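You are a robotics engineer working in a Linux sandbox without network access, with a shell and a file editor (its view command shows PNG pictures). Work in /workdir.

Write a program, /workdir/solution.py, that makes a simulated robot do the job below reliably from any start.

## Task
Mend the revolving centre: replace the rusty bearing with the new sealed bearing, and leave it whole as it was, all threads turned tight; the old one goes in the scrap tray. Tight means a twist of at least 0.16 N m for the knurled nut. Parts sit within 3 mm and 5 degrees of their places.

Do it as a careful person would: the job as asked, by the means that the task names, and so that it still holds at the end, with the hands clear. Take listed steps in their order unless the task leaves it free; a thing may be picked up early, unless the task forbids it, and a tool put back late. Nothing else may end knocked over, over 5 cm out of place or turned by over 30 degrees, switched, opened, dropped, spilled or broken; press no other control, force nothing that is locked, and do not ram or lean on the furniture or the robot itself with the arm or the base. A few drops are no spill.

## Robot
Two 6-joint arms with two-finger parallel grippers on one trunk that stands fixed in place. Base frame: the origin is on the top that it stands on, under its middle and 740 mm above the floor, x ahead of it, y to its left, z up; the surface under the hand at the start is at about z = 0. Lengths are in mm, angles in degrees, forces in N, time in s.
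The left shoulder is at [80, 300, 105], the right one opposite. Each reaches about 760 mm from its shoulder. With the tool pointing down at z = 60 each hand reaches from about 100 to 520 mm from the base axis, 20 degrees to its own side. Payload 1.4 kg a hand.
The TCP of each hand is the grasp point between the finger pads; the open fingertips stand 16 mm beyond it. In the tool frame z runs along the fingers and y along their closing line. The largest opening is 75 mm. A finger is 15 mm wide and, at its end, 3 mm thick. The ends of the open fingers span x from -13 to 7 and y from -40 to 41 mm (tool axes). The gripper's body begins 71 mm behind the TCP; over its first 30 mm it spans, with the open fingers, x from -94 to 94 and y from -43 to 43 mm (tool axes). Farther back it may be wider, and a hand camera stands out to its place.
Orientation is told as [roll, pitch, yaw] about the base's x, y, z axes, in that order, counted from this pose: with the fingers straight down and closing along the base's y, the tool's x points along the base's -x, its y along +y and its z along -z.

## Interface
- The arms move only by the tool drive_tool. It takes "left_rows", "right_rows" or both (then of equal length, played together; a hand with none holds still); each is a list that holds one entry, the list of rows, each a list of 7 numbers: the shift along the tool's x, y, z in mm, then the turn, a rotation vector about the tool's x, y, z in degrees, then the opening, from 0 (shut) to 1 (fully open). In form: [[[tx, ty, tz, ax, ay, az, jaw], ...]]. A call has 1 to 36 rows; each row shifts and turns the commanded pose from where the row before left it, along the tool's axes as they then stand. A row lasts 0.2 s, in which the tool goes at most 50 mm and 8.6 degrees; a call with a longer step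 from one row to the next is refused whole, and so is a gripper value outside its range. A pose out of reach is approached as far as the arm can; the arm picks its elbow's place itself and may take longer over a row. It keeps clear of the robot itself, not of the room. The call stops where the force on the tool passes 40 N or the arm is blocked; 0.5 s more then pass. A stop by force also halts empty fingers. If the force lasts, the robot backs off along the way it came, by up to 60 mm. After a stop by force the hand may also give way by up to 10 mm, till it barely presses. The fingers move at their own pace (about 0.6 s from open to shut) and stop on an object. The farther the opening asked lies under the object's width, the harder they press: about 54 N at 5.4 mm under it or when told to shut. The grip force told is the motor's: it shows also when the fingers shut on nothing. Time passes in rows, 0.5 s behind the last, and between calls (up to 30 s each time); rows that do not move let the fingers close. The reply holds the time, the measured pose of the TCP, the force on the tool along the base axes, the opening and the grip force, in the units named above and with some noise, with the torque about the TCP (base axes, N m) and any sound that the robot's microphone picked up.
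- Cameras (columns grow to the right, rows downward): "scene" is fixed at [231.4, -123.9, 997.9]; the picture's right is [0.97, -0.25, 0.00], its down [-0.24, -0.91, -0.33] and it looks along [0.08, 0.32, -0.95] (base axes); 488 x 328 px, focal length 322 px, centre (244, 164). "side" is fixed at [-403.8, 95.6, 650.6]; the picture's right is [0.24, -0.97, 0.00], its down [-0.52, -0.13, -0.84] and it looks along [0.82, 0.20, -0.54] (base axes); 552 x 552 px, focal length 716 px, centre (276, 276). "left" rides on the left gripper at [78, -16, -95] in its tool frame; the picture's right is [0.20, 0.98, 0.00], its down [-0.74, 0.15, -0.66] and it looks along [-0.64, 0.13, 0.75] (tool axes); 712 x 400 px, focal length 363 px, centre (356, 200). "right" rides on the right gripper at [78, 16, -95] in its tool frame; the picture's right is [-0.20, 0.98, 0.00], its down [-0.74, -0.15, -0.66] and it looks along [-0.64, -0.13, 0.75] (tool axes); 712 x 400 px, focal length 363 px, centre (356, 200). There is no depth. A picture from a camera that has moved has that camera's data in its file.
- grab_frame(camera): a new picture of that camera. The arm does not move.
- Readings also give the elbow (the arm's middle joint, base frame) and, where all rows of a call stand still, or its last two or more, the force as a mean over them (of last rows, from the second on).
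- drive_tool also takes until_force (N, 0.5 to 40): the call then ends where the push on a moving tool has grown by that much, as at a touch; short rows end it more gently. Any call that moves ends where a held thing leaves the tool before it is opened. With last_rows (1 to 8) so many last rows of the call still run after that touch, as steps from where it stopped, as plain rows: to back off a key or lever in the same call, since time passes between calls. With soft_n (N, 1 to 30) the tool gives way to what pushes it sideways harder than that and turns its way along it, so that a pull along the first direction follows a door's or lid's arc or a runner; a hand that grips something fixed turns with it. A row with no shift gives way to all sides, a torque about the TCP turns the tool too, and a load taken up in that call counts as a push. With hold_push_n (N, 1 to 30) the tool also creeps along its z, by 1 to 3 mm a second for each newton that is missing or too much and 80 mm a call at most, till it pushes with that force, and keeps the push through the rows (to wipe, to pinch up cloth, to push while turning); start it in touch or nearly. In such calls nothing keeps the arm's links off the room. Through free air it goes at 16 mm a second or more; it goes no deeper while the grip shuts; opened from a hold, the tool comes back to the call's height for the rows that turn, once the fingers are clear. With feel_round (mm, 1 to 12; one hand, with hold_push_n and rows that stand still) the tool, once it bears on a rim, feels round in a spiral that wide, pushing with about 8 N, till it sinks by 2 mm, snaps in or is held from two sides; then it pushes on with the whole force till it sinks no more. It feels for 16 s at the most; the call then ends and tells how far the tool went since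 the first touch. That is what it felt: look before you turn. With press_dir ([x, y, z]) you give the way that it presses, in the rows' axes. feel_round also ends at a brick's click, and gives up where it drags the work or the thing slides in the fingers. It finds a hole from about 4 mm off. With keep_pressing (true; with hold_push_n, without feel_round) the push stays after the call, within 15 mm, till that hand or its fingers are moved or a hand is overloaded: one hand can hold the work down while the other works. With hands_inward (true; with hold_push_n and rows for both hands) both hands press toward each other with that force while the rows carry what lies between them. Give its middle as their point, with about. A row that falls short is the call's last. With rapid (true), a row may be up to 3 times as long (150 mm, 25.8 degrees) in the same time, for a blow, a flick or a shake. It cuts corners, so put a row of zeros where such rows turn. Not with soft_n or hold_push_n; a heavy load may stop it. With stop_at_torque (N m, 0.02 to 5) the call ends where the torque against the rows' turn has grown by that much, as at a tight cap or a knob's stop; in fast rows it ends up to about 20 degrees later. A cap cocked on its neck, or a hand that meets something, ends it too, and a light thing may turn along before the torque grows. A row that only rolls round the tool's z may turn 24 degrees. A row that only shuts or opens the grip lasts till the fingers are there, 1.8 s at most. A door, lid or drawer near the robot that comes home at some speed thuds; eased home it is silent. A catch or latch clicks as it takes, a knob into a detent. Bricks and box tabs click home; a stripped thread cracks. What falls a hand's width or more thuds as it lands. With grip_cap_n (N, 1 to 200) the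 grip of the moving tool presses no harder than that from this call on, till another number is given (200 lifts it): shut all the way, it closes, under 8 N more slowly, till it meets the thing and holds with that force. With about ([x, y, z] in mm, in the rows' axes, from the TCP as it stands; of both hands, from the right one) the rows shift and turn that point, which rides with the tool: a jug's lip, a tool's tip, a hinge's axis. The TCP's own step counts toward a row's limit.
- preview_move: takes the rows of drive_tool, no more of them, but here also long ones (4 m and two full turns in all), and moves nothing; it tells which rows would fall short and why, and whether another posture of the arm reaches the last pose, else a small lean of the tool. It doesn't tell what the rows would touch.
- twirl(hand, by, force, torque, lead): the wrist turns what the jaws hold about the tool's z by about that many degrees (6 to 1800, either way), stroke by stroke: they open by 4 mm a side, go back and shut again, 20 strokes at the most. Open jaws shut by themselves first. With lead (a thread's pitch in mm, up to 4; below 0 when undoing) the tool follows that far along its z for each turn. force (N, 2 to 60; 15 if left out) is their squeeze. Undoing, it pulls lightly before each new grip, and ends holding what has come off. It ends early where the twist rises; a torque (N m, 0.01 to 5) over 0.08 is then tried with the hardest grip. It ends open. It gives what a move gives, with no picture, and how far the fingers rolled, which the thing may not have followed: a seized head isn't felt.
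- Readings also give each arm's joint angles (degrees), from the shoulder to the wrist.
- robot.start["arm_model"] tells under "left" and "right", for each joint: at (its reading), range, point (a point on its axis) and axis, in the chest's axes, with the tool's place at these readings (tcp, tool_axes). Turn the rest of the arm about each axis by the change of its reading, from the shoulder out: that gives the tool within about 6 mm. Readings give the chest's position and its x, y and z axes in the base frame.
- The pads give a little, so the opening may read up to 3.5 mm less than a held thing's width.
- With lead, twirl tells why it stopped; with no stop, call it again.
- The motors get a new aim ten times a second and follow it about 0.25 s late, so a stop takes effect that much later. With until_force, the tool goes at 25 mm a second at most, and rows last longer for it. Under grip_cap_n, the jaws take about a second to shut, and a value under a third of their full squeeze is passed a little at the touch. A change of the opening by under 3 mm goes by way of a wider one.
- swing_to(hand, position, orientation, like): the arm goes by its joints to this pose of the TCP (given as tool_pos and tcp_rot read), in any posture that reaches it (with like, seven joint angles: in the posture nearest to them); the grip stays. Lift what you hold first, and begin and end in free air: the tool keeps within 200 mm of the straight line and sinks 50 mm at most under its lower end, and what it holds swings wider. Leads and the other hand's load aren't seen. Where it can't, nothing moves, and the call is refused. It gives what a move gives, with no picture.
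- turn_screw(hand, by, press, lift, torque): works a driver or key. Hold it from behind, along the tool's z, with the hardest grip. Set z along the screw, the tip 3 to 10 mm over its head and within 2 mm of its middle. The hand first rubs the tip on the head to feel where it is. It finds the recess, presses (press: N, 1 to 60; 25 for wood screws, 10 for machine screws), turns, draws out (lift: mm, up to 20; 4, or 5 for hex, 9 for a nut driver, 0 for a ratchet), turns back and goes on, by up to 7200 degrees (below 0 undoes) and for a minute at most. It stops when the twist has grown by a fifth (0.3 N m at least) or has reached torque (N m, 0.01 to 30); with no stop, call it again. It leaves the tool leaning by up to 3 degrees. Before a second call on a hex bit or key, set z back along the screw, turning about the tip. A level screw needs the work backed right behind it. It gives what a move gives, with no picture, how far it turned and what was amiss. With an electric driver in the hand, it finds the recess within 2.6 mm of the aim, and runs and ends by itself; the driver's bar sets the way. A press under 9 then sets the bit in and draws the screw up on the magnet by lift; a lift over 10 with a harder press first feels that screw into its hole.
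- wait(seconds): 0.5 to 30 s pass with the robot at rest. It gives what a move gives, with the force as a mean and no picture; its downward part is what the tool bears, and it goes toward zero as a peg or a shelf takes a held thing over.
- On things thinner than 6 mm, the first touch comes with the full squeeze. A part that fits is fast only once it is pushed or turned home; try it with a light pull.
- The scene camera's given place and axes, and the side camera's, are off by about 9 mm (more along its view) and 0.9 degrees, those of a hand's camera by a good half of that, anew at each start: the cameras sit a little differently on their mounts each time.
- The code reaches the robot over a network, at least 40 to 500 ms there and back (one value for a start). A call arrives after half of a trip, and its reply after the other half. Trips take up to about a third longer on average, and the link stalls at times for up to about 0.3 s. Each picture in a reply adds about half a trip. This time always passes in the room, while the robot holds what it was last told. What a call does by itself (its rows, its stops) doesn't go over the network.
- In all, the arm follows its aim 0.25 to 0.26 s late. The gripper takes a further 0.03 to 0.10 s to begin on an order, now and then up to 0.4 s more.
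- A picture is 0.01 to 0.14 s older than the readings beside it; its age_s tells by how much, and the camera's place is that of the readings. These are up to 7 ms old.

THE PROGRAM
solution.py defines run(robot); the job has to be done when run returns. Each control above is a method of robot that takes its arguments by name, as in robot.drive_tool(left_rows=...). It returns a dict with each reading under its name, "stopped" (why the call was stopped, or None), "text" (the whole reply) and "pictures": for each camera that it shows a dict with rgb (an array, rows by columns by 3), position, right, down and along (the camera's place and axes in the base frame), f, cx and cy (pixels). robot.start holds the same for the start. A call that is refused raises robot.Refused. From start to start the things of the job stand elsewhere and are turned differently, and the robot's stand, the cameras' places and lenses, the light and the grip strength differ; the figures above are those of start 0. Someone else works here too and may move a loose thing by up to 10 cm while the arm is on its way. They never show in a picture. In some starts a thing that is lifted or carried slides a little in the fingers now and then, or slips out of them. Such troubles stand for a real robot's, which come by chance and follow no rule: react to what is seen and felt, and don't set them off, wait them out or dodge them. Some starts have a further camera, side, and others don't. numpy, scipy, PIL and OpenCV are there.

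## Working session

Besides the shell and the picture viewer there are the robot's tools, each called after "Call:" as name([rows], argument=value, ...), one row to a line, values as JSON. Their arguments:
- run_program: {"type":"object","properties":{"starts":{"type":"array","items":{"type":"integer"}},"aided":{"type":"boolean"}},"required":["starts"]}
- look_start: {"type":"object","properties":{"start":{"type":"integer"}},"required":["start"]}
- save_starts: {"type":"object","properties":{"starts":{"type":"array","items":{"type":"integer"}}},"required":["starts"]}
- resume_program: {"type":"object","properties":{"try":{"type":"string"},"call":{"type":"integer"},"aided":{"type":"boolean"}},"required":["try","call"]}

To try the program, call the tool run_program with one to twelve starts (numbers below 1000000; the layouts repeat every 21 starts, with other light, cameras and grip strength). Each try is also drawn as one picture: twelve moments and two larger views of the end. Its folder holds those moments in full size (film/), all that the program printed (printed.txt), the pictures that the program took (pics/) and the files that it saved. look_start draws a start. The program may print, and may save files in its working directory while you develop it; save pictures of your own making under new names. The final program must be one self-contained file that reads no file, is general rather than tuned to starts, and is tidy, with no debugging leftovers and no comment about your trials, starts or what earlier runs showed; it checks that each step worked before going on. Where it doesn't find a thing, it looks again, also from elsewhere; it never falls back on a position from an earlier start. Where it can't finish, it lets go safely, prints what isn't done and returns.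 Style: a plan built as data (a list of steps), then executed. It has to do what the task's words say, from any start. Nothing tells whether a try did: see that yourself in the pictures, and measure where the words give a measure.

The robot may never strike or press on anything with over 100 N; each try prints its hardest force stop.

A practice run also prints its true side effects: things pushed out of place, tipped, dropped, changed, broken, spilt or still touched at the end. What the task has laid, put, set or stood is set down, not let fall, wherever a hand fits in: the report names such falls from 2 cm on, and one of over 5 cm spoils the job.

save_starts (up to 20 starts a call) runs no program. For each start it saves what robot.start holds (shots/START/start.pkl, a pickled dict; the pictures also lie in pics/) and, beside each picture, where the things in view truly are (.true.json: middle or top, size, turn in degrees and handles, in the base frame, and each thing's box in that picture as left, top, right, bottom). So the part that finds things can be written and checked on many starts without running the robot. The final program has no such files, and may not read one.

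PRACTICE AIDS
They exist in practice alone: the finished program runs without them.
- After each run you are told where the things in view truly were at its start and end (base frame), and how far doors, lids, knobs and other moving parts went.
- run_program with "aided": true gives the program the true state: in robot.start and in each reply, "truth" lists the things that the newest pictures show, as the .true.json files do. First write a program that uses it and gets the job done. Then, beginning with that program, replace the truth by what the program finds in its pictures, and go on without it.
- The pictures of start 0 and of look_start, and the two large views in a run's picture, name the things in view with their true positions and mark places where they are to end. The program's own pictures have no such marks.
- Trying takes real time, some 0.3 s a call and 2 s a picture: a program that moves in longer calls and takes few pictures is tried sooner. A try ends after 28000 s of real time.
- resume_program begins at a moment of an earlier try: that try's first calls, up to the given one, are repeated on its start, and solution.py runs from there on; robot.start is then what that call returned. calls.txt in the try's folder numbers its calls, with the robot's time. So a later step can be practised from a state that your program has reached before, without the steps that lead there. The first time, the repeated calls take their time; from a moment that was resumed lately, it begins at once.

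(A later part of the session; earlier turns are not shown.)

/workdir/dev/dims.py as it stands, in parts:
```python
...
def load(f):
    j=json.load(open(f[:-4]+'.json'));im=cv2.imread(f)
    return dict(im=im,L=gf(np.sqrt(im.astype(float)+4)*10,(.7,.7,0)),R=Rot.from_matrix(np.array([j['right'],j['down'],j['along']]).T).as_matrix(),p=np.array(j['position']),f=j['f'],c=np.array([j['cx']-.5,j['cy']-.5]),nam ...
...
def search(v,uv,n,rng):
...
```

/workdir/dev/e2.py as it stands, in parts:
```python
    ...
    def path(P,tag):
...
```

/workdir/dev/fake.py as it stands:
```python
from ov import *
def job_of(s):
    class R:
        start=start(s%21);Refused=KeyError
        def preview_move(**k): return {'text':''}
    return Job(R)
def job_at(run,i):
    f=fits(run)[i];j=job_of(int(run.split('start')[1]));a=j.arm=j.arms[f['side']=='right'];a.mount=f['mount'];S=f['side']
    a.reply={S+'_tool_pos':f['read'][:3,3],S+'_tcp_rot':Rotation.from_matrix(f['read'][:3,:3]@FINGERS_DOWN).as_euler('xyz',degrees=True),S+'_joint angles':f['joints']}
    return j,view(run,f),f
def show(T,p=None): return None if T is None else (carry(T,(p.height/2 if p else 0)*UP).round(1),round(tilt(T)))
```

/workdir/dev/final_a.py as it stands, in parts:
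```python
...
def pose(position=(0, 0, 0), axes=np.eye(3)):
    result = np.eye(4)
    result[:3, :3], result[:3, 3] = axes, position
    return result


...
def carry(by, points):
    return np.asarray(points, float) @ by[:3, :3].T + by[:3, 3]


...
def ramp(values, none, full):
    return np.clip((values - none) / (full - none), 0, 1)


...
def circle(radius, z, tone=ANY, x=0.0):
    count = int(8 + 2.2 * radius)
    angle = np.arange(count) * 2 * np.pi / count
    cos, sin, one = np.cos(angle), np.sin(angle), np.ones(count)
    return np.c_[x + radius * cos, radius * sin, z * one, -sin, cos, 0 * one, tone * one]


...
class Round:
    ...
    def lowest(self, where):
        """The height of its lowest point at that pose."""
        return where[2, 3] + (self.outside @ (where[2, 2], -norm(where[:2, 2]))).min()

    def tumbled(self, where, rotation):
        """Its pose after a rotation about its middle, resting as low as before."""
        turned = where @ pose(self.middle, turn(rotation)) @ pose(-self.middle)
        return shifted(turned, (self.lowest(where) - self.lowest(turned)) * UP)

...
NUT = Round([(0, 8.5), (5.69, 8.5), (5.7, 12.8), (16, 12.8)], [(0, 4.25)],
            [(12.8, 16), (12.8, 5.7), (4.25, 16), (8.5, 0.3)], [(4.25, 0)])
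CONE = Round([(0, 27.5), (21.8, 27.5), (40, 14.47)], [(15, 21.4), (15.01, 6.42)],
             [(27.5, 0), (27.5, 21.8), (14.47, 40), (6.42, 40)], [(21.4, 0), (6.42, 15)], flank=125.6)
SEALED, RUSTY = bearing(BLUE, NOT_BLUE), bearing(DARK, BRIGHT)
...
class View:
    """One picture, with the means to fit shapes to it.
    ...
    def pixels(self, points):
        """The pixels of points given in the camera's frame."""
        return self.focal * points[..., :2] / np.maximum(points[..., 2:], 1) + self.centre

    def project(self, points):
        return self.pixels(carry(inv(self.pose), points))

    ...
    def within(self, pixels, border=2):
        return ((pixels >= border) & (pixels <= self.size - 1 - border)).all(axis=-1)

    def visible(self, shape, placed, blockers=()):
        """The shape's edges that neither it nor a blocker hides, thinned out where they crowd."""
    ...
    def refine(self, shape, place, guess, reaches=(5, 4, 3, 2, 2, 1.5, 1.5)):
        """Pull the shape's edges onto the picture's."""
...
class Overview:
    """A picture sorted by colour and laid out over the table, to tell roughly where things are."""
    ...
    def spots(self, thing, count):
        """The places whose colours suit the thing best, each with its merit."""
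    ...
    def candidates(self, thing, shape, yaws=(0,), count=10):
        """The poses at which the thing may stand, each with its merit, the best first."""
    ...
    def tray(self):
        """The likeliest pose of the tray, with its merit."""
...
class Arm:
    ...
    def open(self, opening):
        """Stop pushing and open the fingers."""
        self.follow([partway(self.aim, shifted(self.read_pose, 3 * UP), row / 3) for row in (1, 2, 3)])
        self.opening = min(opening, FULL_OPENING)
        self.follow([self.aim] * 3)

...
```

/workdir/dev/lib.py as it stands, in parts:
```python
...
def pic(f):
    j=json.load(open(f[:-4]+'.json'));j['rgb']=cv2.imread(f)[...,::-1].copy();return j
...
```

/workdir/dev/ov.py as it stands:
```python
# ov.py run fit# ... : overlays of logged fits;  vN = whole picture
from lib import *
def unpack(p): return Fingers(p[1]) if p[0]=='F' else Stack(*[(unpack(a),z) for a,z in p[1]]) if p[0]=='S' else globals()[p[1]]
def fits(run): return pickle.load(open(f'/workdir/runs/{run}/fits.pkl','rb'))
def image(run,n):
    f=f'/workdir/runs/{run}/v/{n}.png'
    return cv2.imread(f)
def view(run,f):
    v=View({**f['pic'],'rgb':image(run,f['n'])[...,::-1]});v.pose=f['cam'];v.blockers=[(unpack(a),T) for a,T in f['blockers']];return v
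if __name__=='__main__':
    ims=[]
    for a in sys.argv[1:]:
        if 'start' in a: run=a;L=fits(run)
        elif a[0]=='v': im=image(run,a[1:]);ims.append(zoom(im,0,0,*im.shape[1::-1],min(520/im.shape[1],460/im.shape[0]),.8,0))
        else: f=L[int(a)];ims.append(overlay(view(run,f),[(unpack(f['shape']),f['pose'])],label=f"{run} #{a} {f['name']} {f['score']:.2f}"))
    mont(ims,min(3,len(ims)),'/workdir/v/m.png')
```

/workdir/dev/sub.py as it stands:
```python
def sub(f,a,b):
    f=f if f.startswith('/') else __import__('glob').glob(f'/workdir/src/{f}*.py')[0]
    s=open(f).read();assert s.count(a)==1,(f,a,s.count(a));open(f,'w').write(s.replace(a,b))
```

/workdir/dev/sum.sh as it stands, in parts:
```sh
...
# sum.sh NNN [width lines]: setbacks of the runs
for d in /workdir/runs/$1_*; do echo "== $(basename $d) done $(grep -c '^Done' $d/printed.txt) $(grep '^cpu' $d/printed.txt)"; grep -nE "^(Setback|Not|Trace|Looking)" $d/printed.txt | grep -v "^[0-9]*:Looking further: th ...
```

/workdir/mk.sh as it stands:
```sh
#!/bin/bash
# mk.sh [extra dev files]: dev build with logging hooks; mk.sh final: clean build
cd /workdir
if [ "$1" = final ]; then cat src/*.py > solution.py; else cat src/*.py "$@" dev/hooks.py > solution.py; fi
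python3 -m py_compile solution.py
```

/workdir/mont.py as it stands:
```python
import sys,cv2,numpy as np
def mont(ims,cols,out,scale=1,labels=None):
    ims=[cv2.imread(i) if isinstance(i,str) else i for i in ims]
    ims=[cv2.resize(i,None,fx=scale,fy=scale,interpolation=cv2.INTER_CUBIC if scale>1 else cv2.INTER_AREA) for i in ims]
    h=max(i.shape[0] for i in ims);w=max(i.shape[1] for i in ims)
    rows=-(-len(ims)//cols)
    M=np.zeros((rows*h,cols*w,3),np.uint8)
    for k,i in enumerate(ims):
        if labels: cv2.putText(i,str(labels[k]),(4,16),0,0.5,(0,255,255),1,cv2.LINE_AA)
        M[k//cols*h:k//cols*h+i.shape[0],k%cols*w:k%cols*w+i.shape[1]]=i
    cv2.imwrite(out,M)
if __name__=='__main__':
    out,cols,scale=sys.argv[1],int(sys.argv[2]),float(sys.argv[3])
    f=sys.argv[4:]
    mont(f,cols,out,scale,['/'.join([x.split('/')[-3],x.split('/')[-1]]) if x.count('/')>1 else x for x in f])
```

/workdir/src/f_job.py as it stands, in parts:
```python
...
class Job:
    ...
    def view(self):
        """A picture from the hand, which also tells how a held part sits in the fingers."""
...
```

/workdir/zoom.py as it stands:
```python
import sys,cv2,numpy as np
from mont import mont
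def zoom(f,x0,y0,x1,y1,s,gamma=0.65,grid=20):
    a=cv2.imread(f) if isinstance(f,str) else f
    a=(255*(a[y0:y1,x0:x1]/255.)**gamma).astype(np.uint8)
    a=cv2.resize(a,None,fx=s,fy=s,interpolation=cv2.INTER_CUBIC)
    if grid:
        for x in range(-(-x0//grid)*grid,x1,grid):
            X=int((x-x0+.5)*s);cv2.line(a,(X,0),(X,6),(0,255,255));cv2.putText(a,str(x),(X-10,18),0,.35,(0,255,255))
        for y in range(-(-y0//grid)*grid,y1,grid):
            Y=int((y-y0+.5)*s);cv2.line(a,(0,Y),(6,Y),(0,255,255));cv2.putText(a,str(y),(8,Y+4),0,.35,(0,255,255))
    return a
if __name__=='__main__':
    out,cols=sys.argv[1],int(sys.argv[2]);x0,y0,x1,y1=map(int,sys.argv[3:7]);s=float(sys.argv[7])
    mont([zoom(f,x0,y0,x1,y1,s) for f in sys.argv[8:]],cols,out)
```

View /workdir/runs/029_start110/film.png

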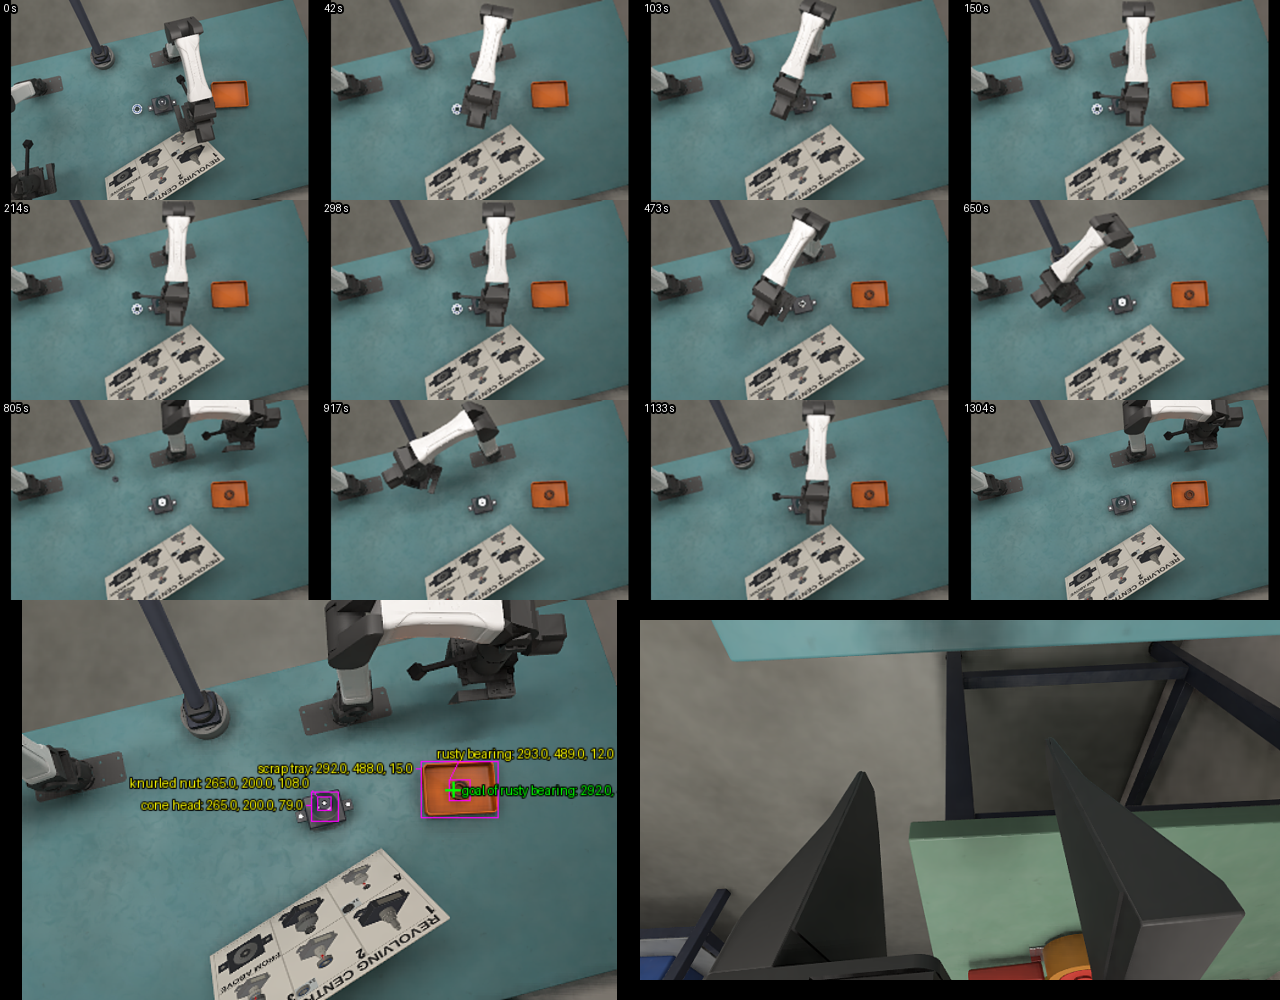

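```bash
cd /workdir && P=runs/029_start110/pics; python3 mont.py v/m.png 4 0.5 $(for n in 304_left 308_left 313_left 318_scene 329_left 332_left 358_right 359_side 366_left 372_left 387_left 390_left 408_left 421_left 431_left 433_left; do echo $P/$n.png; done)
```

```text
(no output)
```

View /workdir/v/m.png

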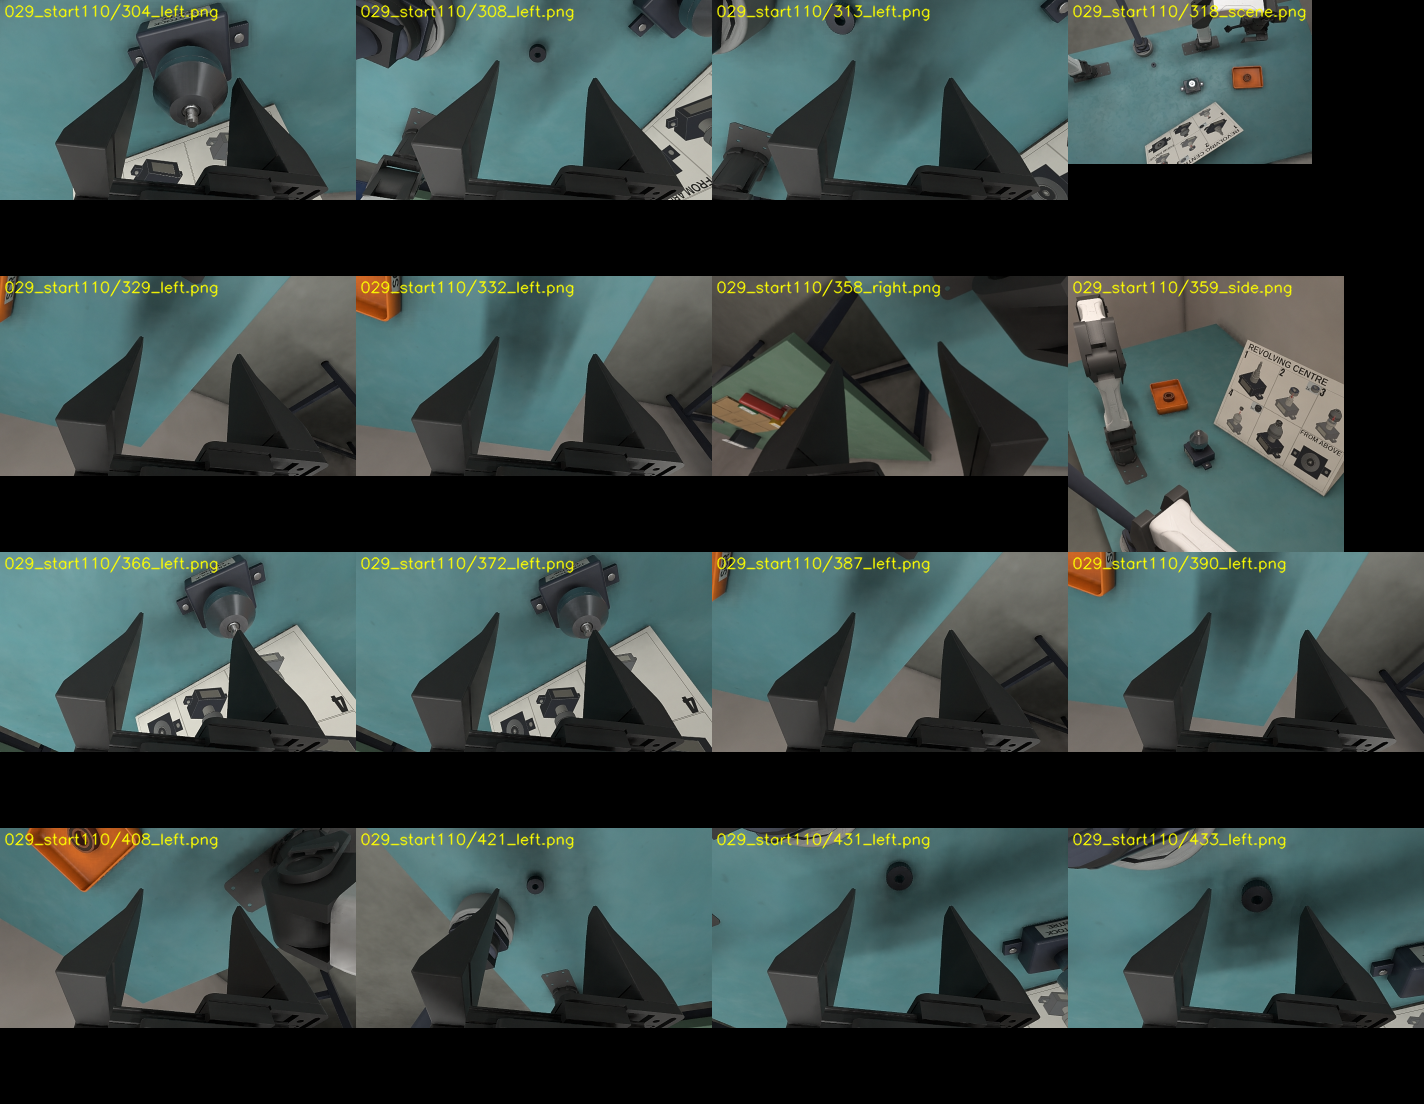

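```bash
cd /workdir/dev && grep -n "def pic" -A8 lib.py | head -14; cat > d13.py <<'EOF'
from fake import *
import glob
for f in sorted(glob.glob('/workdir/runs/029_start1[01][019]/pics/*_s*.png')):
    if int(f.split('/')[-1][:3])<30: continue
    o=Overview(View(pic(f)))
    for p,n in((NUT,'nut'),(CONE,'cone')):
        print(f[14:],n,[(round(m,2),*w[:2,3].round().astype(int).tolist()) for m,w in o.candidates(p,p)][:7])
EOF
python3 d13.py
```

```text
7:def pic(f):
8-    j=json.load(open(f[:-4]+'.json'));j['rgb']=cv2.imread(f)[...,::-1].copy();return j
9-def start(s): return pickle.load(open(f'/workdir/shots/{s}/start.pkl','rb'))
10-def truth(s): return {t['name']:t for t in json.load(open(f'/workdir/shots/{s}/pics/000_scene.true.json'))['things']}
11-def overlay(v,items,w=260,h=230,s=2.,label=None):
12-    pts=[]
13-    for shape,T in items:
14-        e=v.visible(shape,T,[b for b in v.blockers if b[0] is not shape]);uv,n=v.drawn(e,T);k=v.within(uv)
15-        if k.sum()==0: continue
029_start100/pics/207_scene.png nut [(np.float64(0.45), 32, 464), (np.float64(0.45), 73, 528), (np.float64(0.31), 117, 650), (np.float64(0.31), 86, 396), (np.float64(0.3), 87, -374), (np.float64(0.27), 76, 520), (np.float64(0.26), -23, 291)]
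029_start100/pics/207_scene.png cone [(np.float64(0.72), 245, 73), (np.float64(0.44), 272, 204), (np.float64(0.39), 271, 217), (np.float64(0.23), 26, 474), (np.float64(0.23), 74, 380), (np.float64(0.23), 343, 421), (np.float64(0.21), 609, 24)]
029_start100/pics/210_side.png nut [(np.float64(0.74), 367, 314), (np.float64(0.45), 271, 278), (np.float64(0.39), 180, 32), (np.float64(0.29), 140, -437), (np.float64(0.24), 343, 547), (np.float64(0.22), 257, 533), (np.float64(0.19), 157, -539)]
029_start100/pics/210_side.png cone [(np.float64(0.76), 181, 9), (np.float64(0.28), 366, 132), (np.float64(0.25), 78, 388), (np.float64(0.2), 154, -342), (np.float64(0.19), 264, 279), (np.float64(0.19), 353, 370), (np.float64(0.17), 275, 510)]
029_start100/pics/286_scene.png nut [(np.float64(0.44), 36, 459), (np.float64(0.41), 83, 563), (np.float64(0.34), 113, 535), (np.float64(0.31), 76, -361), (np.float64(0.28), 104, -294), (np.float64(0.27), 87, 379), (np.float64(0.26), -24, 287)]
029_start100/pics/286_scene.png cone [(np.float64(0.58), 272, 204), (np.float64(0.5), 266, 218), (np.float64(0.35), 120, 631), (np.float64(0.26), 344, 420), (np.float64(0.21), 30, 469), (np.float64(0.2), 608, 24), (np.float64(0.2), 61, 394)]
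029_start100/pics/290_side.png nut [(np.float64(0.75), 366, 314), (np.float64(0.45), 147, -51), (np.float64(0.23), 560, -607), (np.float64(0.22), 461, -606), (np.float64(0.2), 488, -606), (np.float64(0.19), 579, -608), (np.float64(0.19), 193, 405)]
029_start100/pics/290_side.png cone [(np.float64(0.73), 150, -75), (np.float64(0.35), 283, 142), (np.float64(0.26), 265, 249), (np.float64(0.23), 179, 382), (np.float64(0.2), 332, 516), (np.float64(0.19), 352, 368), (np.float64(0.17), 288, 401)]
029_start101/pics/268_scene.png nut [(np.float64(0.73), 193, 441), (np.float64(0.41), -27, 550), (np.float64(0.32), 69, 588), (np.float64(0.17), 626, 387), (np.float64(0.16), 628, 355), (np.float64(0.13), 663, 338), (np.float64(0.13), 631, 301)]
029_start101/pics/268_scene.png cone [(np.float64(0.78), 130, 168), (np.float64(0.43), 260, 314), (np.float64(0.35), 60, 639), (np.float64(0.33), 68, 700), (np.float64(0.32), 63, 369), (np.float64(0.27), 280, 290), (np.float64(0.24), 564, 566)]
029_start110/pics/318_scene.png nut [(np.float64(0.47), 97, 556), (np.float64(0.42), 23, 468), (np.float64(0.32), 64, 572), (np.float64(0.32), 101, -362), (np.float64(0.31), 91, 393), (np.float64(0.29), 99, -288), (np.float64(0.21), 127, -315)]
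029_start110/pics/318_scene.png cone [(np.float64(0.69), 263, 214), (np.float64(0.21), 82, 237), (np.float64(0.2), -88, 500), (np.float64(0.18), 67, 384), (np.float64(0.16), 74, -206), (np.float64(0.13), -71, -57), (np.float64(0.11), -40, -341)]
029_start110/pics/359_side.png nut [(np.float64(0.31), 263, 134), (np.float64(0.29), 319, 408), (np.float64(0.26), 237, 426), (np.float64(0.25), 242, 156), (np.float64(0.22), 93, 348), (np.float64(0.22), 244, 231), (np.float64(0.18), 288, 162)]
029_start110/pics/359_side.png cone [(np.float64(0.69), 289, 241), (np.float64(0.23), 275, 186), (np.float64(0.19), 141, 80), (np.float64(0.18), 515, -83), (np.float64(0.17), 280, 556), (np.float64(0.17), 50, 221), (np.float64(0.17), 332, 543)]
029_start110/pics/376_scene.png nut [(np.float64(0.38), 24, 470), (np.float64(0.32), 101, -361), (np.float64(0.31), 91, 393), (np.float64(0.3), 45, 568), (np.float64(0.28), 98, 546), (np.float64(0.24), 99, -286), (np.float64(0.22), 127, -314)]
029_start110/pics/376_scene.png cone [(np.float64(0.68), 263, 213), (np.float64(0.21), 67, 384), (np.float64(0.19), 82, 236), (np.float64(0.19), -88, 503), (np.float64(0.16), 84, -205), (np.float64(0.11), -40, -340), (np.float64(0.05), -70, -166)]
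029_start110/pics/409_side.png nut [(np.float64(0.81), 103, 25), (np.float64(0.3), 238, 426), (np.float64(0.24), 142, 543), (np.float64(0.22), 142, 543), (np.float64(0.21), 292, 204), (np.float64(0.21), 289, 579), (np.float64(0.21), 314, 398)]
029_start110/pics/409_side.png cone [(np.float64(0.71), 289, 241), (np.float64(0.24), 275, 186), (np.float64(0.23), 311, 432), (np.float64(0.19), 521, -79), (np.float64(0.18), 253, 442), (np.float64(0.16), 218, -157), (np.float64(0.16), 332, 543)]
029_start111/pics/217_scene.png nut [(np.float64(0.31), 87, 592), (np.float64(0.3), 108, 698), (np.float64(0.29), 78, 384), (np.float64(0.28), 33, 531), (np.float64(0.27), 70, 554), (np.float64(0.25), 56, 560), (np.float64(0.25), 83, 575)]
029_start111/pics/217_scene.png cone [(np.float64(0.67), 188, 173), (np.float64(0.49), 277, 70), (np.float64(0.37), 258, 299), (np.float64(0.37), 258, 299), (np.float64(0.35), 67, 554), (np.float64(0.31), 593, 587), (np.float64(0.23), 65, 229)]
```

```bash
cd /workdir/dev && cat > d14.py <<'EOF'
from fake import *
import glob,re
cases=[]
for d in sorted(glob.glob('/workdir/runs/0[12]*_start*')):
    if not os.path.exists(d+'/printed.txt'): continue
    pos={};call=0;sc=sorted(glob.glob(d+'/pics/*_scene.png'),key=lambda f:int(f.split('/')[-1].split('_')[0]))
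    if not sc: continue
    seen=0
    for l in open(d+'/printed.txt'):
        m=re.search(r'TRUE (knurled nut|cone head|sealed bearing|rusty bearing) \[(.*?)\]',l)
        if m: pos[m[1]]=eval(m[2])
        m=re.search(r'candidates v(\d+) ',l)
        if m and int(m[1])>10 and pos.get('knurled nut',(0,0,99))[2]<20 and not seen:
            im=cv2.imread(f'{d}/v/{m[1]}.png');p=pic(sc[-1])
            if im is not None and im.shape==p['rgb'].shape: seen=1;cases.append((d[14:],{**p,'rgb':im[...,::-1]},dict(pos)))
for f,xy in(('029_start100/pics/207',(366,314,8)),('029_start110/pics/318',(103,25,8))): cases.append((f,pic(f'/workdir/runs/{f}_scene.png'),{'knurled nut':xy}))
pickle.dump(cases,open('/tmp/cases.pkl','wb'))
ims=[]
for n,p,pos in cases:
    v=View(p);o=Overview(v);xy=pos['knurled nut'];c=o.candidates(NUT,NUT)
    r=[(i,round(float(m),2)) for i,(m,w) in enumerate(c) if norm(w[:2,3]-xy[:2])<45][:1]
    u=v.project(xy);im=cv2.getRectSubPix(np.ascontiguousarray(p['rgb'][...,::-1]),(40,40),tuple(map(float,u)));im=cv2.resize(im,None,fx=3.5,fy=3.5,interpolation=cv2.INTER_CUBIC)
    cv2.putText(im,f'{n[9:12]} {r}',(2,12),0,.4,(0,255,255));ims.append(im)
mont(ims,9,'/workdir/v/m.png');print(len(cases))
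EOF
sed -i '1a import os' d14.py; python3 d14.py
```

```text
46
```

View /workdir/v/m.png

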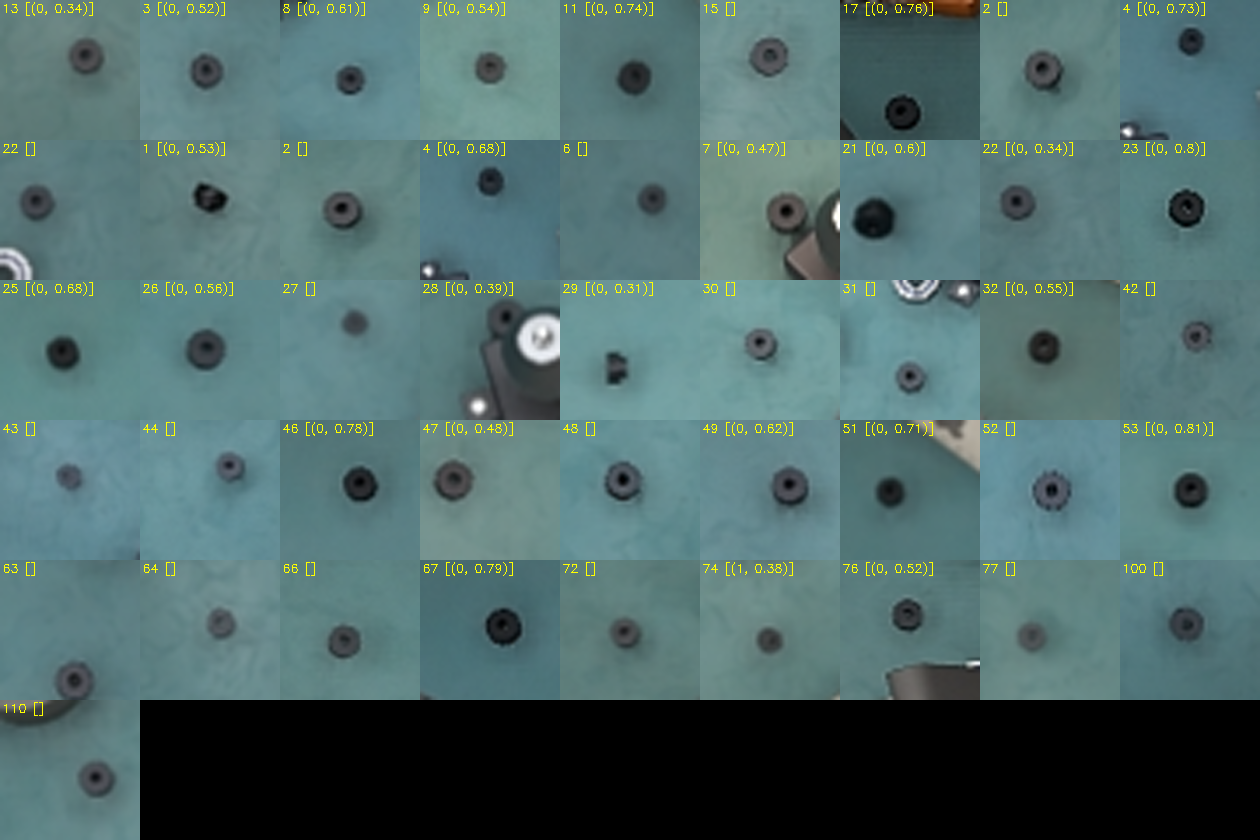

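```bash
cd /workdir/dev && cat > d15.py <<'EOF'
from fake import *
cases=pickle.load(open('/tmp/cases.pkl','rb'))
os_=[Overview(View(p)) for n,p,pos in cases]
def ev(part,name,look=None):
    if look: Overview.LOOKS[part]=look
    out=[]
    for o,(n,p,pos) in zip(os_,cases):
        xy=pos.get(name)
        if xy is None or xy[2]>25: continue
        c=o.candidates(part,part)
        r=[f'{i}:{m*100:.0f}' for i,(m,w) in enumerate(c) if norm(w[:2,3]-xy[:2])<50][:1]
        out+=r or [f'[{n[:3]}/{n[9:12]}]']
    print(name,look,*out)
for look in(('dark',12,0,11,20),('thing',12,0,11,20)): ev(NUT,'knurled nut',look)
ev(CONE,'cone head');ev(SEALED,'sealed bearing');ev(RUSTY,'rusty bearing')
EOF
python3 d15.py
```

```text
knurled nut ('dark', 12, 0, 11, 20) 0:76 0:82 0:77 0:77 0:76 0:85 0:76 0:75 0:74 0:75 0:58 0:76 0:68 0:78 0:71 0:60 0:73 0:81 0:72 0:71 [025/27] 0:56 2:37 0:74 [025/31] 0:55 0:76 0:53 [027/44] 0:78 0:72 0:69 0:82 0:73 0:80 0:81 0:72 0:61 0:83 0:79 0:73 0:56 0:64 0:71 0:84 0:73
knurled nut ('thing', 12, 0, 11, 20) 0:74 0:76 0:67 0:72 0:67 0:84 0:74 0:74 1:58 0:73 1:53 0:74 0:54 0:70 0:71 0:58 0:73 0:78 0:63 0:64 1:44 0:51 [025/29] 0:71 1:67 0:53 0:75 0:53 0:59 0:76 0:72 0:67 0:77 0:63 0:77 0:78 0:72 0:60 0:78 0:78 0:72 1:51 0:59 0:71 0:76 0:71
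cone head None 0:75 0:73 0:82 0:90 0:85 0:82 0:65 0:75 0:74 0:64 0:82 0:58 0:62 0:69 0:79 [025/23] 0:87 0:53 0:79 0:83 0:75 0:83 0:59 0:67 0:75 0:58 0:84 0:73 0:59 0:60 [027/52] 0:79 0:60 0:70 0:88 0:48 0:64 0:76 0:82 0:80
sealed bearing None 0:93 0:67 0:48 0:71 0:87 0:62 0:86 0:91 0:41 0:41 0:94 0:83 0:79 [025/27] 1:21 0:75 1:35 0:84 [027/48] [028/76] 0:41
rusty bearing None 6:11 6:13 0:19 0:56 0:67 6:14 3:14 6:10 3:17 0:26 8:10 6:10 1:19 0:46 1:18 0:20 2:16 [025/25] 2:9 1:19 6:9 [025/29] 5:14 3:19 [025/32] 5:12 7:12 0:28 2:13 0:18 [027/48] 0:25 3:13 7:10 0:17 0:26 5:15 6:13 [028/67] 5:11 [028/74] 7:11 3:15
```

```bash
cd /workdir/dev && python3 - <<'EOF'
from sub import sub
sub('c_w','NUT: ("black", 12, 0, 11, 20)','NUT: ("speck", 12, 0, 11, 20)')
sub('c_w','''        other = (1 - table) * (1 - orange)
''','''        other, shade = (1 - table) * (1 - orange), ramp(light, -0.15, -0.4)
''')
sub('c_w','''                        "dark": np.maximum(other * ramp(light, 0.5, 0.2), ramp(light, -0.15, -0.4)),
                        "black": ramp(light, -0.35, -0.7),
                        "steel": other * ramp(light, -0.6, -0.25), "bright": other * ramp(light, -0.1, 0.25),
                        "thing": 1 - table}
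''','''                        "dark": np.maximum(other * ramp(light, 0.5, 0.2), shade),
                        "steel": other * ramp(light, -0.6, -0.25), "bright": other * ramp(light, -0.1, 0.25),
                        "thing": 1 - table, "speck": np.maximum(1 - table, shade)}
''')
EOF
cd .. && ./mk.sh && cd dev && sed -i "s/^for look in.*/ev(NUT,'knurled nut')/; \$d" d15.py && python3 d15.py; cd ..; sed -n 312,336p runs/029_start110/calls.txt | tr '\n' ';'; ls runs/029_start110/pics | grep "^3[5-7].*png"; cat > dev/d16.py <<'EOF'
import glob,re,collections
H=collections.defaultdict(list)
for d in sorted(glob.glob('/workdir/runs/02[578]_start*')):
    L=open(d+'/printed.txt').read().split('\n');pos={}
    for i,l in enumerate(L):
        m=re.search(r'TRUE (knurled nut|cone head|sealed bearing|rusty bearing) \[(.*?)\] (\d+)',l)
        if m: pos[{'k':'NUT','c':'CONE','s':'SEALED','r':'RUSTY'}[m[1][0]]]=eval(m[2]),int(m[3])
        m=re.search(r'fit#(\d+) v\d+ sight (NUT|CONE|SEALED|RUSTY) ([\d.]+) g \[(.*)\]',l)
        if m:
            fallen=len(m[4].split())==7;s=re.search(r'sight \[(.*?)\]',L[i+1])
            if s:
                x=list(map(float,s[1].split()));t,tl=pos[m[2]];ok=((x[0]-t[0])**2+(x[1]-t[1])**2)**.5<35
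                H[m[2],fallen,'true' if ok else 'FALSE'].append(float(m[3]))
                if not ok: print(d[14:],m[1],m[2],m[3])
            else: H[m[2],fallen,'none'].append(float(m[3]))
for k in sorted(H): v=sorted(H[k]);print(k,len(v),v[:4],v[-4:])
EOF
python3 dev/d16.py
```

```text
knurled nut None 0:76 0:82 0:77 0:77 0:76 0:85 0:76 0:75 0:74 0:75 0:58 0:76 0:68 [024/6] 0:71 0:60 0:73 0:81 0:72 0:71 [025/27] 0:56 2:37 0:74 [025/31] 0:55 0:76 0:53 [027/44] 0:78 0:72 0:69 0:82 0:73 0:80 0:81 0:72 0:61 0:83 0:79 0:73 1:56 0:64 0:71 0:84 0:73
312 695.9 s drive_tool;313 695.9 s grab_frame;314 698.5 s grab_frame;315 702.4 s drive_tool;316 723.5 s drive_tool;317 755.1 s drive_tool;318 778.5 s drive_tool;319 778.5 s grab_frame;320 804.6 s drive_tool;321 836.2 s drive_tool;322 858.6 s drive_tool;323 858.6 s grab_frame;324 862.1 s drive_tool;325 862.2 s grab_frame;326 869.2 s drive_tool;327 869.3 s grab_frame;328 870.0 s preview_move;329 870.2 s preview_move;330 870.4 s preview_move;331 870.5 s preview_move;332 870.7 s preview_move;333 870.8 s preview_move;334 871.0 s preview_move;335 871.1 s preview_move;336 871.3 s preview_move;358_right.png
359_side.png
366_left.png
372_left.png
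374_left.png
376_scene.png
025_start21 97 NUT 0.52
025_start25 112 CONE 0.73
025_start25 113 CONE 0.56
025_start25 114 CONE 0.59
025_start25 115 CONE 0.52
025_start27 79 SEALED 0.70
025_start27 80 SEALED 0.72
025_start27 81 SEALED 0.65
025_start27 93 SEALED 0.73
025_start27 94 SEALED 0.68
025_start27 95 SEALED 0.69
025_start27 96 SEALED 0.72
027_start46 96 CONE 0.77
027_start48 74 SEALED 0.51
027_start48 84 SEALED 0.53
('CONE', False, 'FALSE') 4 [0.52, 0.56, 0.59, 0.73] [0.52, 0.56, 0.59, 0.73]
('CONE', False, 'none') 22 [0.01, 0.02, 0.03, 0.03] [0.38, 0.38, 0.41, 0.43]
('CONE', False, 'true') 259 [0.56, 0.56, 0.57, 0.57] [0.92, 0.92, 0.92, 0.93]
('CONE', True, 'FALSE') 1 [0.77] [0.77]
('CONE', True, 'none') 23 [0.0, 0.05, 0.1, 0.11] [0.4, 0.41, 0.44, 0.45]
('CONE', True, 'true') 366 [0.52, 0.55, 0.55, 0.56] [0.9, 0.9, 0.91, 0.91]
('NUT', False, 'FALSE') 1 [0.52] [0.52]
('NUT', False, 'none') 5 [0.34, 0.44, 0.45, 0.47] [0.44, 0.45, 0.47, 0.5]
('NUT', False, 'true') 172 [0.54, 0.56, 0.58, 0.6] [0.86, 0.86, 0.86, 0.87]
('RUSTY', False, 'true') 49 [0.73, 0.74, 0.76, 0.76] [0.92, 0.92, 0.92, 0.93]
('SEALED', False, 'FALSE') 7 [0.65, 0.68, 0.69, 0.7] [0.7, 0.72, 0.72, 0.73]
('SEALED', False, 'none') 23 [0.0, 0.0, 0.01, 0.01] [0.36, 0.37, 0.37, 0.39]
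('SEALED', False, 'true') 208 [0.53, 0.54, 0.55, 0.56] [0.94, 0.94, 0.94, 0.95]
('SEALED', True, 'FALSE') 2 [0.51, 0.53] [0.51, 0.53]
('SEALED', True, 'none') 16 [0.05, 0.05, 0.07, 0.22] [0.44, 0.45, 0.46, 0.48]
('SEALED', True, 'true') 44 [0.55, 0.57, 0.59, 0.59] [0.94, 0.94, 0.95, 0.95]
```

```bash
cd /workdir/dev && python3 - <<'EOF'
from sub import sub
sub('c_w','NUT: ("speck", 12, 0, 11, 20)','NUT: ("thing", 12, 0, 11, 20)')
sub('c_w','''        other, shade = (1 - table) * (1 - orange), ramp(light, -0.15, -0.4)
''','''        other = (1 - table) * (1 - orange)
''')
sub('c_w','''        self.colours = {"table": table, "orange": orange, "rust": ramp(teal, -0.05, -0.25),
                        "dark": np.maximum(other * ramp(light, 0.5, 0.2), shade),
                        "steel": other * ramp(light, -0.6, -0.25), "bright": other * ramp(light, -0.1, 0.25),
                        "thing": 1 - table, "speck": np.maximum(1 - table, shade)}
''','''        self.colours = {"table": table, "thing": 1 - table, "orange": orange, "rust": ramp(teal, -0.05, -0.25),
                        "dark": np.maximum(other * ramp(light, 0.5, 0.2), ramp(light, -0.15, -0.4)),
                        "steel": other * ramp(light, -0.6, -0.25), "bright": other * ramp(light, -0.1, 0.25)}
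''')
EOF
cd .. && ./mk.sh && cd dev && cat > d17.py <<'EOF'
from fake import *
import glob,os
def tint(v,shape,T):
    e=v.visible(shape,T,[b for b in v.blockers]);e=e[np.hypot(e[:,0],e[:,1])<19]
    px=v.pixels(carry(T,e[:,:3]));px=px[v.within(px)].astype(int)
    if len(px)<5: return np.nan
    r,g,b=np.log(v.rgb[px[:,1],px[:,0]]+8).T
    return np.median(r-b)
R={'RUSTY':[],'SEALED':[]}
for d in sorted(glob.glob('/workdir/runs/02[278]_start*')):
    run=d[14:];L=fits(run)
    for name in R:
        t=[tint(view(run,f),globals()[name],f['pose']) for f in L if f['name']==name and f['by'][0]=='sight' and f['score']>.5]
        if t: R[name].append(f'{np.nanmin(t):.2f}..{np.nanmax(t):.2f}')
    if run[:3]=='028':
        out=[]
        for name,other in(('RUSTY',SEALED),('SEALED',RUSTY)):
            I=[i for i,f in enumerate(L) if f['name']==name and f['by'][0]=='sight' and f['score']>.6]
            for i in (I[0],I[-1]):
                f=L[i];out.append(round(view(run,f).refine(other,lambda g:f['pose']@pose(g),np.zeros(3)).score,2))
        print(run,*out)
for k in R: print(k,*R[k])
EOF
python3 d17.py
```

```text
028_start63 0.6 0.87 0.79 0.63
028_start64 0.63 0.89 0.83 0.64
028_start65 0.71 0.71 0.84 0.55
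028_start66 0.76 0.76 0.66 0.68
028_start67 0.56 0.84 0.88 0.66
028_start71 0.55 0.86 0.81 0.6
028_start72 0.61 0.82 0.88 0.69
028_start73 0.75 0.8 0.88 0.69
028_start74 0.57 0.57 0.94 0.78
028_start75 0.66 0.66 0.88 0.6
028_start76 0.64 0.83 0.84 0.51
028_start77 0.65 0.86 0.76 0.59
RUSTY 0.75..0.75 0.82..0.82 0.69..0.69 0.78..0.78 0.76..0.76 0.72..0.72 0.63..0.63 0.76..0.76 0.72..0.72 0.76..0.76 0.71..0.71 0.75..0.75 0.63..0.63 0.66..0.66 0.72..0.72 0.71..0.71 0.73..0.73 0.69..0.69 0.67..0.70 0.74..0.75 0.75..0.75 0.74..0.74 0.64..0.67 0.74..0.74 0.71..0.72 0.71..0.71 0.67..0.67 0.78..0.79 0.72..0.72 0.76..0.78 0.80..0.81 0.74..0.76 0.84..0.84 0.68..0.68 0.79..0.79 0.77..0.79
SEALED -0.25..-0.16 -0.17..-0.14 -0.19..-0.16 -0.18..-0.06 -0.22..-0.17 -0.25..-0.09 -0.31..-0.29 -0.16..-0.12 -0.25..-0.16 -0.17..-0.13 -0.18..-0.11 -0.19..-0.07 -0.25..-0.21 -0.19..-0.16 -0.23..-0.02 -0.28..-0.16 -0.17..-0.12 -0.27..-0.02 -0.25..-0.15 -0.24..-0.18 -0.14..-0.10 -0.27..-0.17 -0.28..-0.10 -0.19..-0.13 -0.17..-0.14 -0.30..-0.22 -0.27..-0.03 -0.21..-0.17 -0.16..-0.05 -0.08..-0.03 -0.18..-0.11 -0.14..-0.03 -0.25..-0.18 -0.15..-0.11 -0.24..0.02
```

```bash
cd /workdir/dev && python3 - <<'EOF'
from sub import sub
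sub('c_v','''    def drawn(self, edges, placed):''','''    def redness(self, part, where):
        """The logarithm of red over blue on a part at that pose."""
        pixels = self.project(carry(where, circle(0.7 * part.radius, 0.7 * part.height)[:, :3]))
        columns, rows = pixels.clip(0, self.size - 1).astype(int).T
        return np.median(np.log(self.rgb[rows, columns] + 8) @ (1, 0, -1))

    def drawn(self, edges, placed):''')
EOF
cd .. && ./mk.sh && cd dev && cat > d17.py <<'EOF'
from fake import *
import glob,os,collections
R=collections.defaultdict(list)
for d in sorted(glob.glob('/workdir/runs/02[24578]_start*')+glob.glob('/workdir/runs/01[67]_start*')):
    run=d[14:]
    try: L=fits(run)
    except Exception: continue
    for i,f in enumerate(L):
        if f['name'] in('RUSTY','SEALED','NUT','CONE') and f['by'][0].startswith(('sight','see')) and f['score']>.55 and (f['name'] in('RUSTY','SEALED') or i%4==0):
            if image(run,f['n']) is None: continue
            v=view(run,f);W=v.pose@f['pose'];p=globals()[f['name']]
            z=p.lowest(W)
            R[f['name'],'spindle' if z>40 else 'low'].append((round(float(v.redness(p,W)),2),run[:3]+'/'+run[9:],i))
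for k in sorted(R): v=sorted(R[k]);print(k,len(v),v[:6] if k[0]=='RUSTY' else v[-12:] if k==('SEALED','low') else v[-3:])
EOF
python3 d17.py
```

```text
('CONE', 'low') 253 [(0.08, '024/7', 48), (0.09, '017/7', 48), (0.09, '022/20', 48)]
('CONE', 'spindle') 8 [(0.05, '028/77', 104), (0.07, '024/7', 92), (0.07, '028/72', 104)]
('NUT', 'low') 70 [(0.04, '017/7', 88), (0.04, '028/66', 100), (0.05, '024/7', 60)]
('NUT', 'spindle') 634 [(0.06, '024/7', 20), (0.06, '024/7', 24), (0.06, '024/7', 36)]
('RUSTY', 'low') 95 [(0.06, '024/6', 59), (0.3, '017/11', 58), (0.37, '017/11', 57), (0.45, '016/9', 65), (0.56, '022/25', 57), (0.6, '027/48', 132)]
('RUSTY', 'spindle') 234 [(0.2, '027/42', 52), (0.23, '022/25', 52), (0.23, '025/25', 52), (0.23, '027/42', 54), (0.23, '027/43', 52), (0.23, '027/52', 52)]
('SEALED', 'low') 398 [(-0.01, '027/44', 71), (-0.01, '027/44', 75), (-0.01, '028/72', 68), (0.02, '025/26', 63), (0.06, '028/77', 68), (0.63, '025/27', 93), (0.64, '025/27', 79), (0.7, '025/27', 80), (0.71, '025/27', 81), (0.72, '025/27', 95), (0.73, '025/27', 94), (0.75, '025/27', 96)]
('SEALED', 'spindle') 58 [(-0.2, '028/72', 76), (-0.19, '017/7', 71), (-0.18, '028/66', 77)]
```

```bash
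cd /workdir/dev && python3 - <<'EOF'
from sub import sub
sub('f_','''            return None
        return part.tumbled(found''','''            return None
        redness = view.redness(part, found)
        if redness < 0.08 if part is RUSTY else redness > 0.25:
            return None
        return part.tumbled(found''')
EOF
cd ..; ./mk.sh
```

```text
(no output)
```

```bash
cd /workdir && for s in 100 109 111; do ls runs/029_start$s/pics | grep png | sed 's/.png//; s/_left//' | sed -n 24,70p | tr '\n' ' '; echo; done
```

```text
154 165 168 172 174 180 184 191 195 198 200 205 207_scene 209 210_side 212 216 226 229 232 236 239 241 247 252 269 272 276 280 284 286_scene 289 290_side 294_right 297_right 301_right 304_right 306_right 314_right 318_right 326_right 333 338 340 342 347 350 
157 167 170 173 176 182 186 188 193 204 212 217 220 222 227 231 239 244 247 251 253 256 261 265 268 270 287 290 300 311 313 315 320 325 340 344 352 360 362 364 370 373 375 378 384 389 392 
149 160 164 167 169 178 181 184 188 192 201 204 208 210 214 217_scene 219 223 232 236 239 243 245 248 254 257 274 277 282 286 288 290 296 299 315 318 322 326 328 330 336 340 346 351 354 357 359 
```

```bash
cd /workdir && P=runs/029_start100/pics; Q=runs/029_start111/pics; python3 mont.py v/m.png 4 0.5 $(for n in 205_left 207_scene 209_left 212_left 280_left 286_scene; do echo $P/$n.png; done) $(for n in 181_left 184_left 214_left 217_scene 219_left 223_left; do echo $Q/$n.png; done)
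```

```text
(no output)
```

View /workdir/v/m.png

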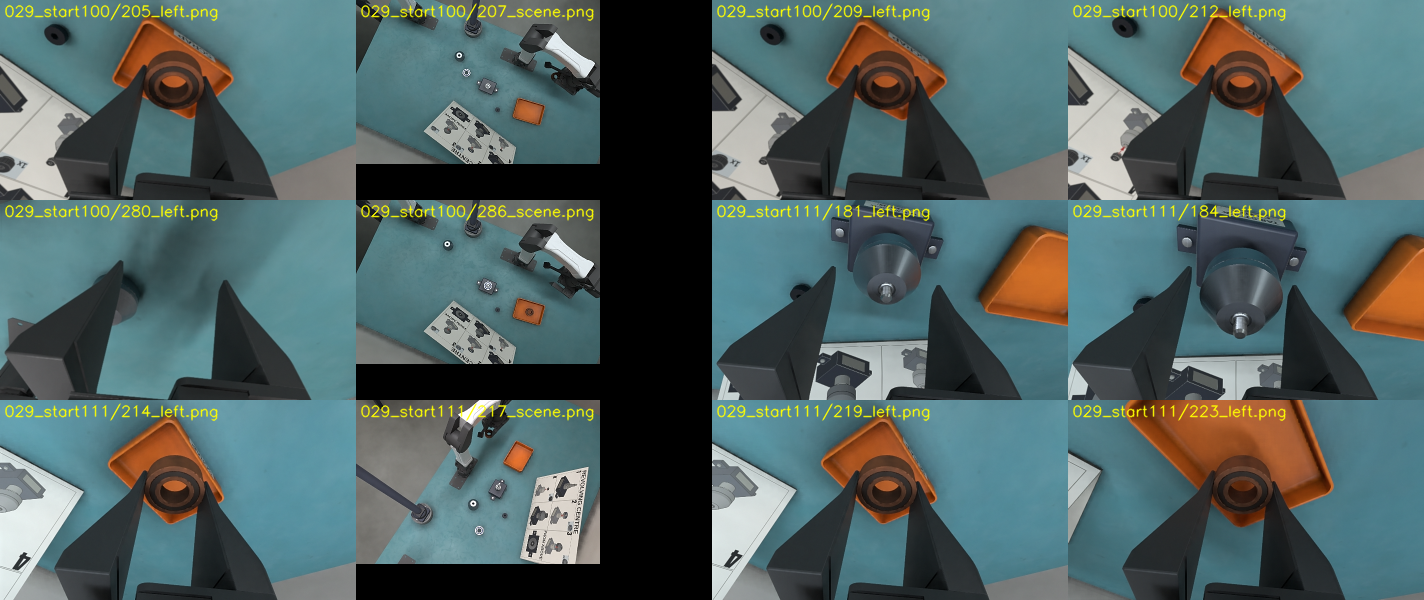

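```bash
cd /workdir/dev && grep -h "  tray v" ../runs/02[2-8]*/printed.txt | awk '{v=substr($2,2)+0; print (v<4?"scene":"hand"), substr($3,2)}' | sort | awk '{a[$1]=a[$1]" "$2} END{for(k in a) print k, substr(a[k],1,330)}'; cat > d18.py <<'EOF'
from fake import *
ims=[]
for f,cols in(('029_start100/pics/205_left',('orange','table')),('029_start111/pics/214_left',('orange','table'))):
    p=pic(f'/workdir/runs/{f}.png');o=Overview(View(p));print(f,o.tray()[0])
    rgb=np.log(cv2.GaussianBlur(o.view.rgb,(0,0),.6)+8)
    ims+=[cv2.resize(x,None,fx=.5,fy=.5) for x in [p['rgb'][...,::-1]]+[np.uint8(255*o.colours[c])[...,None].repeat(3,2) for c in cols]]
p=pic('/workdir/runs/029_start100/pics/286_scene.png');o=Overview(View(p));print(list(o.spots(CONE,10)))
ims+=[cv2.resize(x[68:108,146:216],None,fx=5,fy=5) for x in [p['rgb'][...,::-1]]+[np.uint8(255*o.colours[c])[...,None].repeat(3,2) for c in ('thing','dark')]]
mont(ims,3,'/workdir/v/m.png')
EOF
python3 d18.py
```

```text
scene  0.11 0.11 0.33 0.33 0.35 0.35 0.37 0.37 0.38 0.38 0.39 0.39 0.39 0.39 0.42 0.42 0.45 0.45 0.45 0.45 0.51 0.51 0.51 0.51 0.53 0.53 0.54 0.54 0.56 0.56 0.57 0.57 0.58 0.58 0.60 0.60 0.63 0.63 0.65 0.65 0.65 0.65 0.66 0.66 0.67 0.67 0.69 0.69 0.69 0.69 0.72 0.72 0.72 0.72 0.72 0.72 0.74 0.74 0.75 0.75 0.75 0.75 0.78 0.78 0.78 0.78
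hand  0.06 0.09 0.09 0.10 0.19 0.21 0.21 0.21 0.22 0.22 0.23 0.23 0.24 0.25 0.26 0.26 0.26 0.27 0.27 0.27 0.27 0.27 0.27 0.28 0.29 0.29 0.29 0.29 0.29 0.29 0.30 0.31 0.31 0.31 0.31 0.32 0.32 0.32 0.32 0.33 0.33 0.33 0.33 0.33 0.33 0.34 0.34 0.35 0.35 0.35 0.35 0.35 0.36 0.36 0.36 0.37 0.37 0.37 0.37 0.37 0.37 0.38 0.38 0.38 0.38 0.38
029_start100/pics/205_left 0.5802679061889648
029_start111/pics/214_left 0.47980979084968567
[(0.7079252004623413, array([  69., -210.])), (0.6973458528518677, array([ 69., 234.])), (0.6823906302452087, array([ 33., 465.])), (0.6819139719009399, array([270., 186.])), (0.6632580757141113, array([270., 237.])), (0.6313570737838745, array([ 72., 384.])), (0.5990228056907654, array([129., 627.])), (0.584888756275177, array([609.,  21.])), (0.5683636665344238, array([348., 411.])), (0.5678200125694275, array([261., 519.]))]
```

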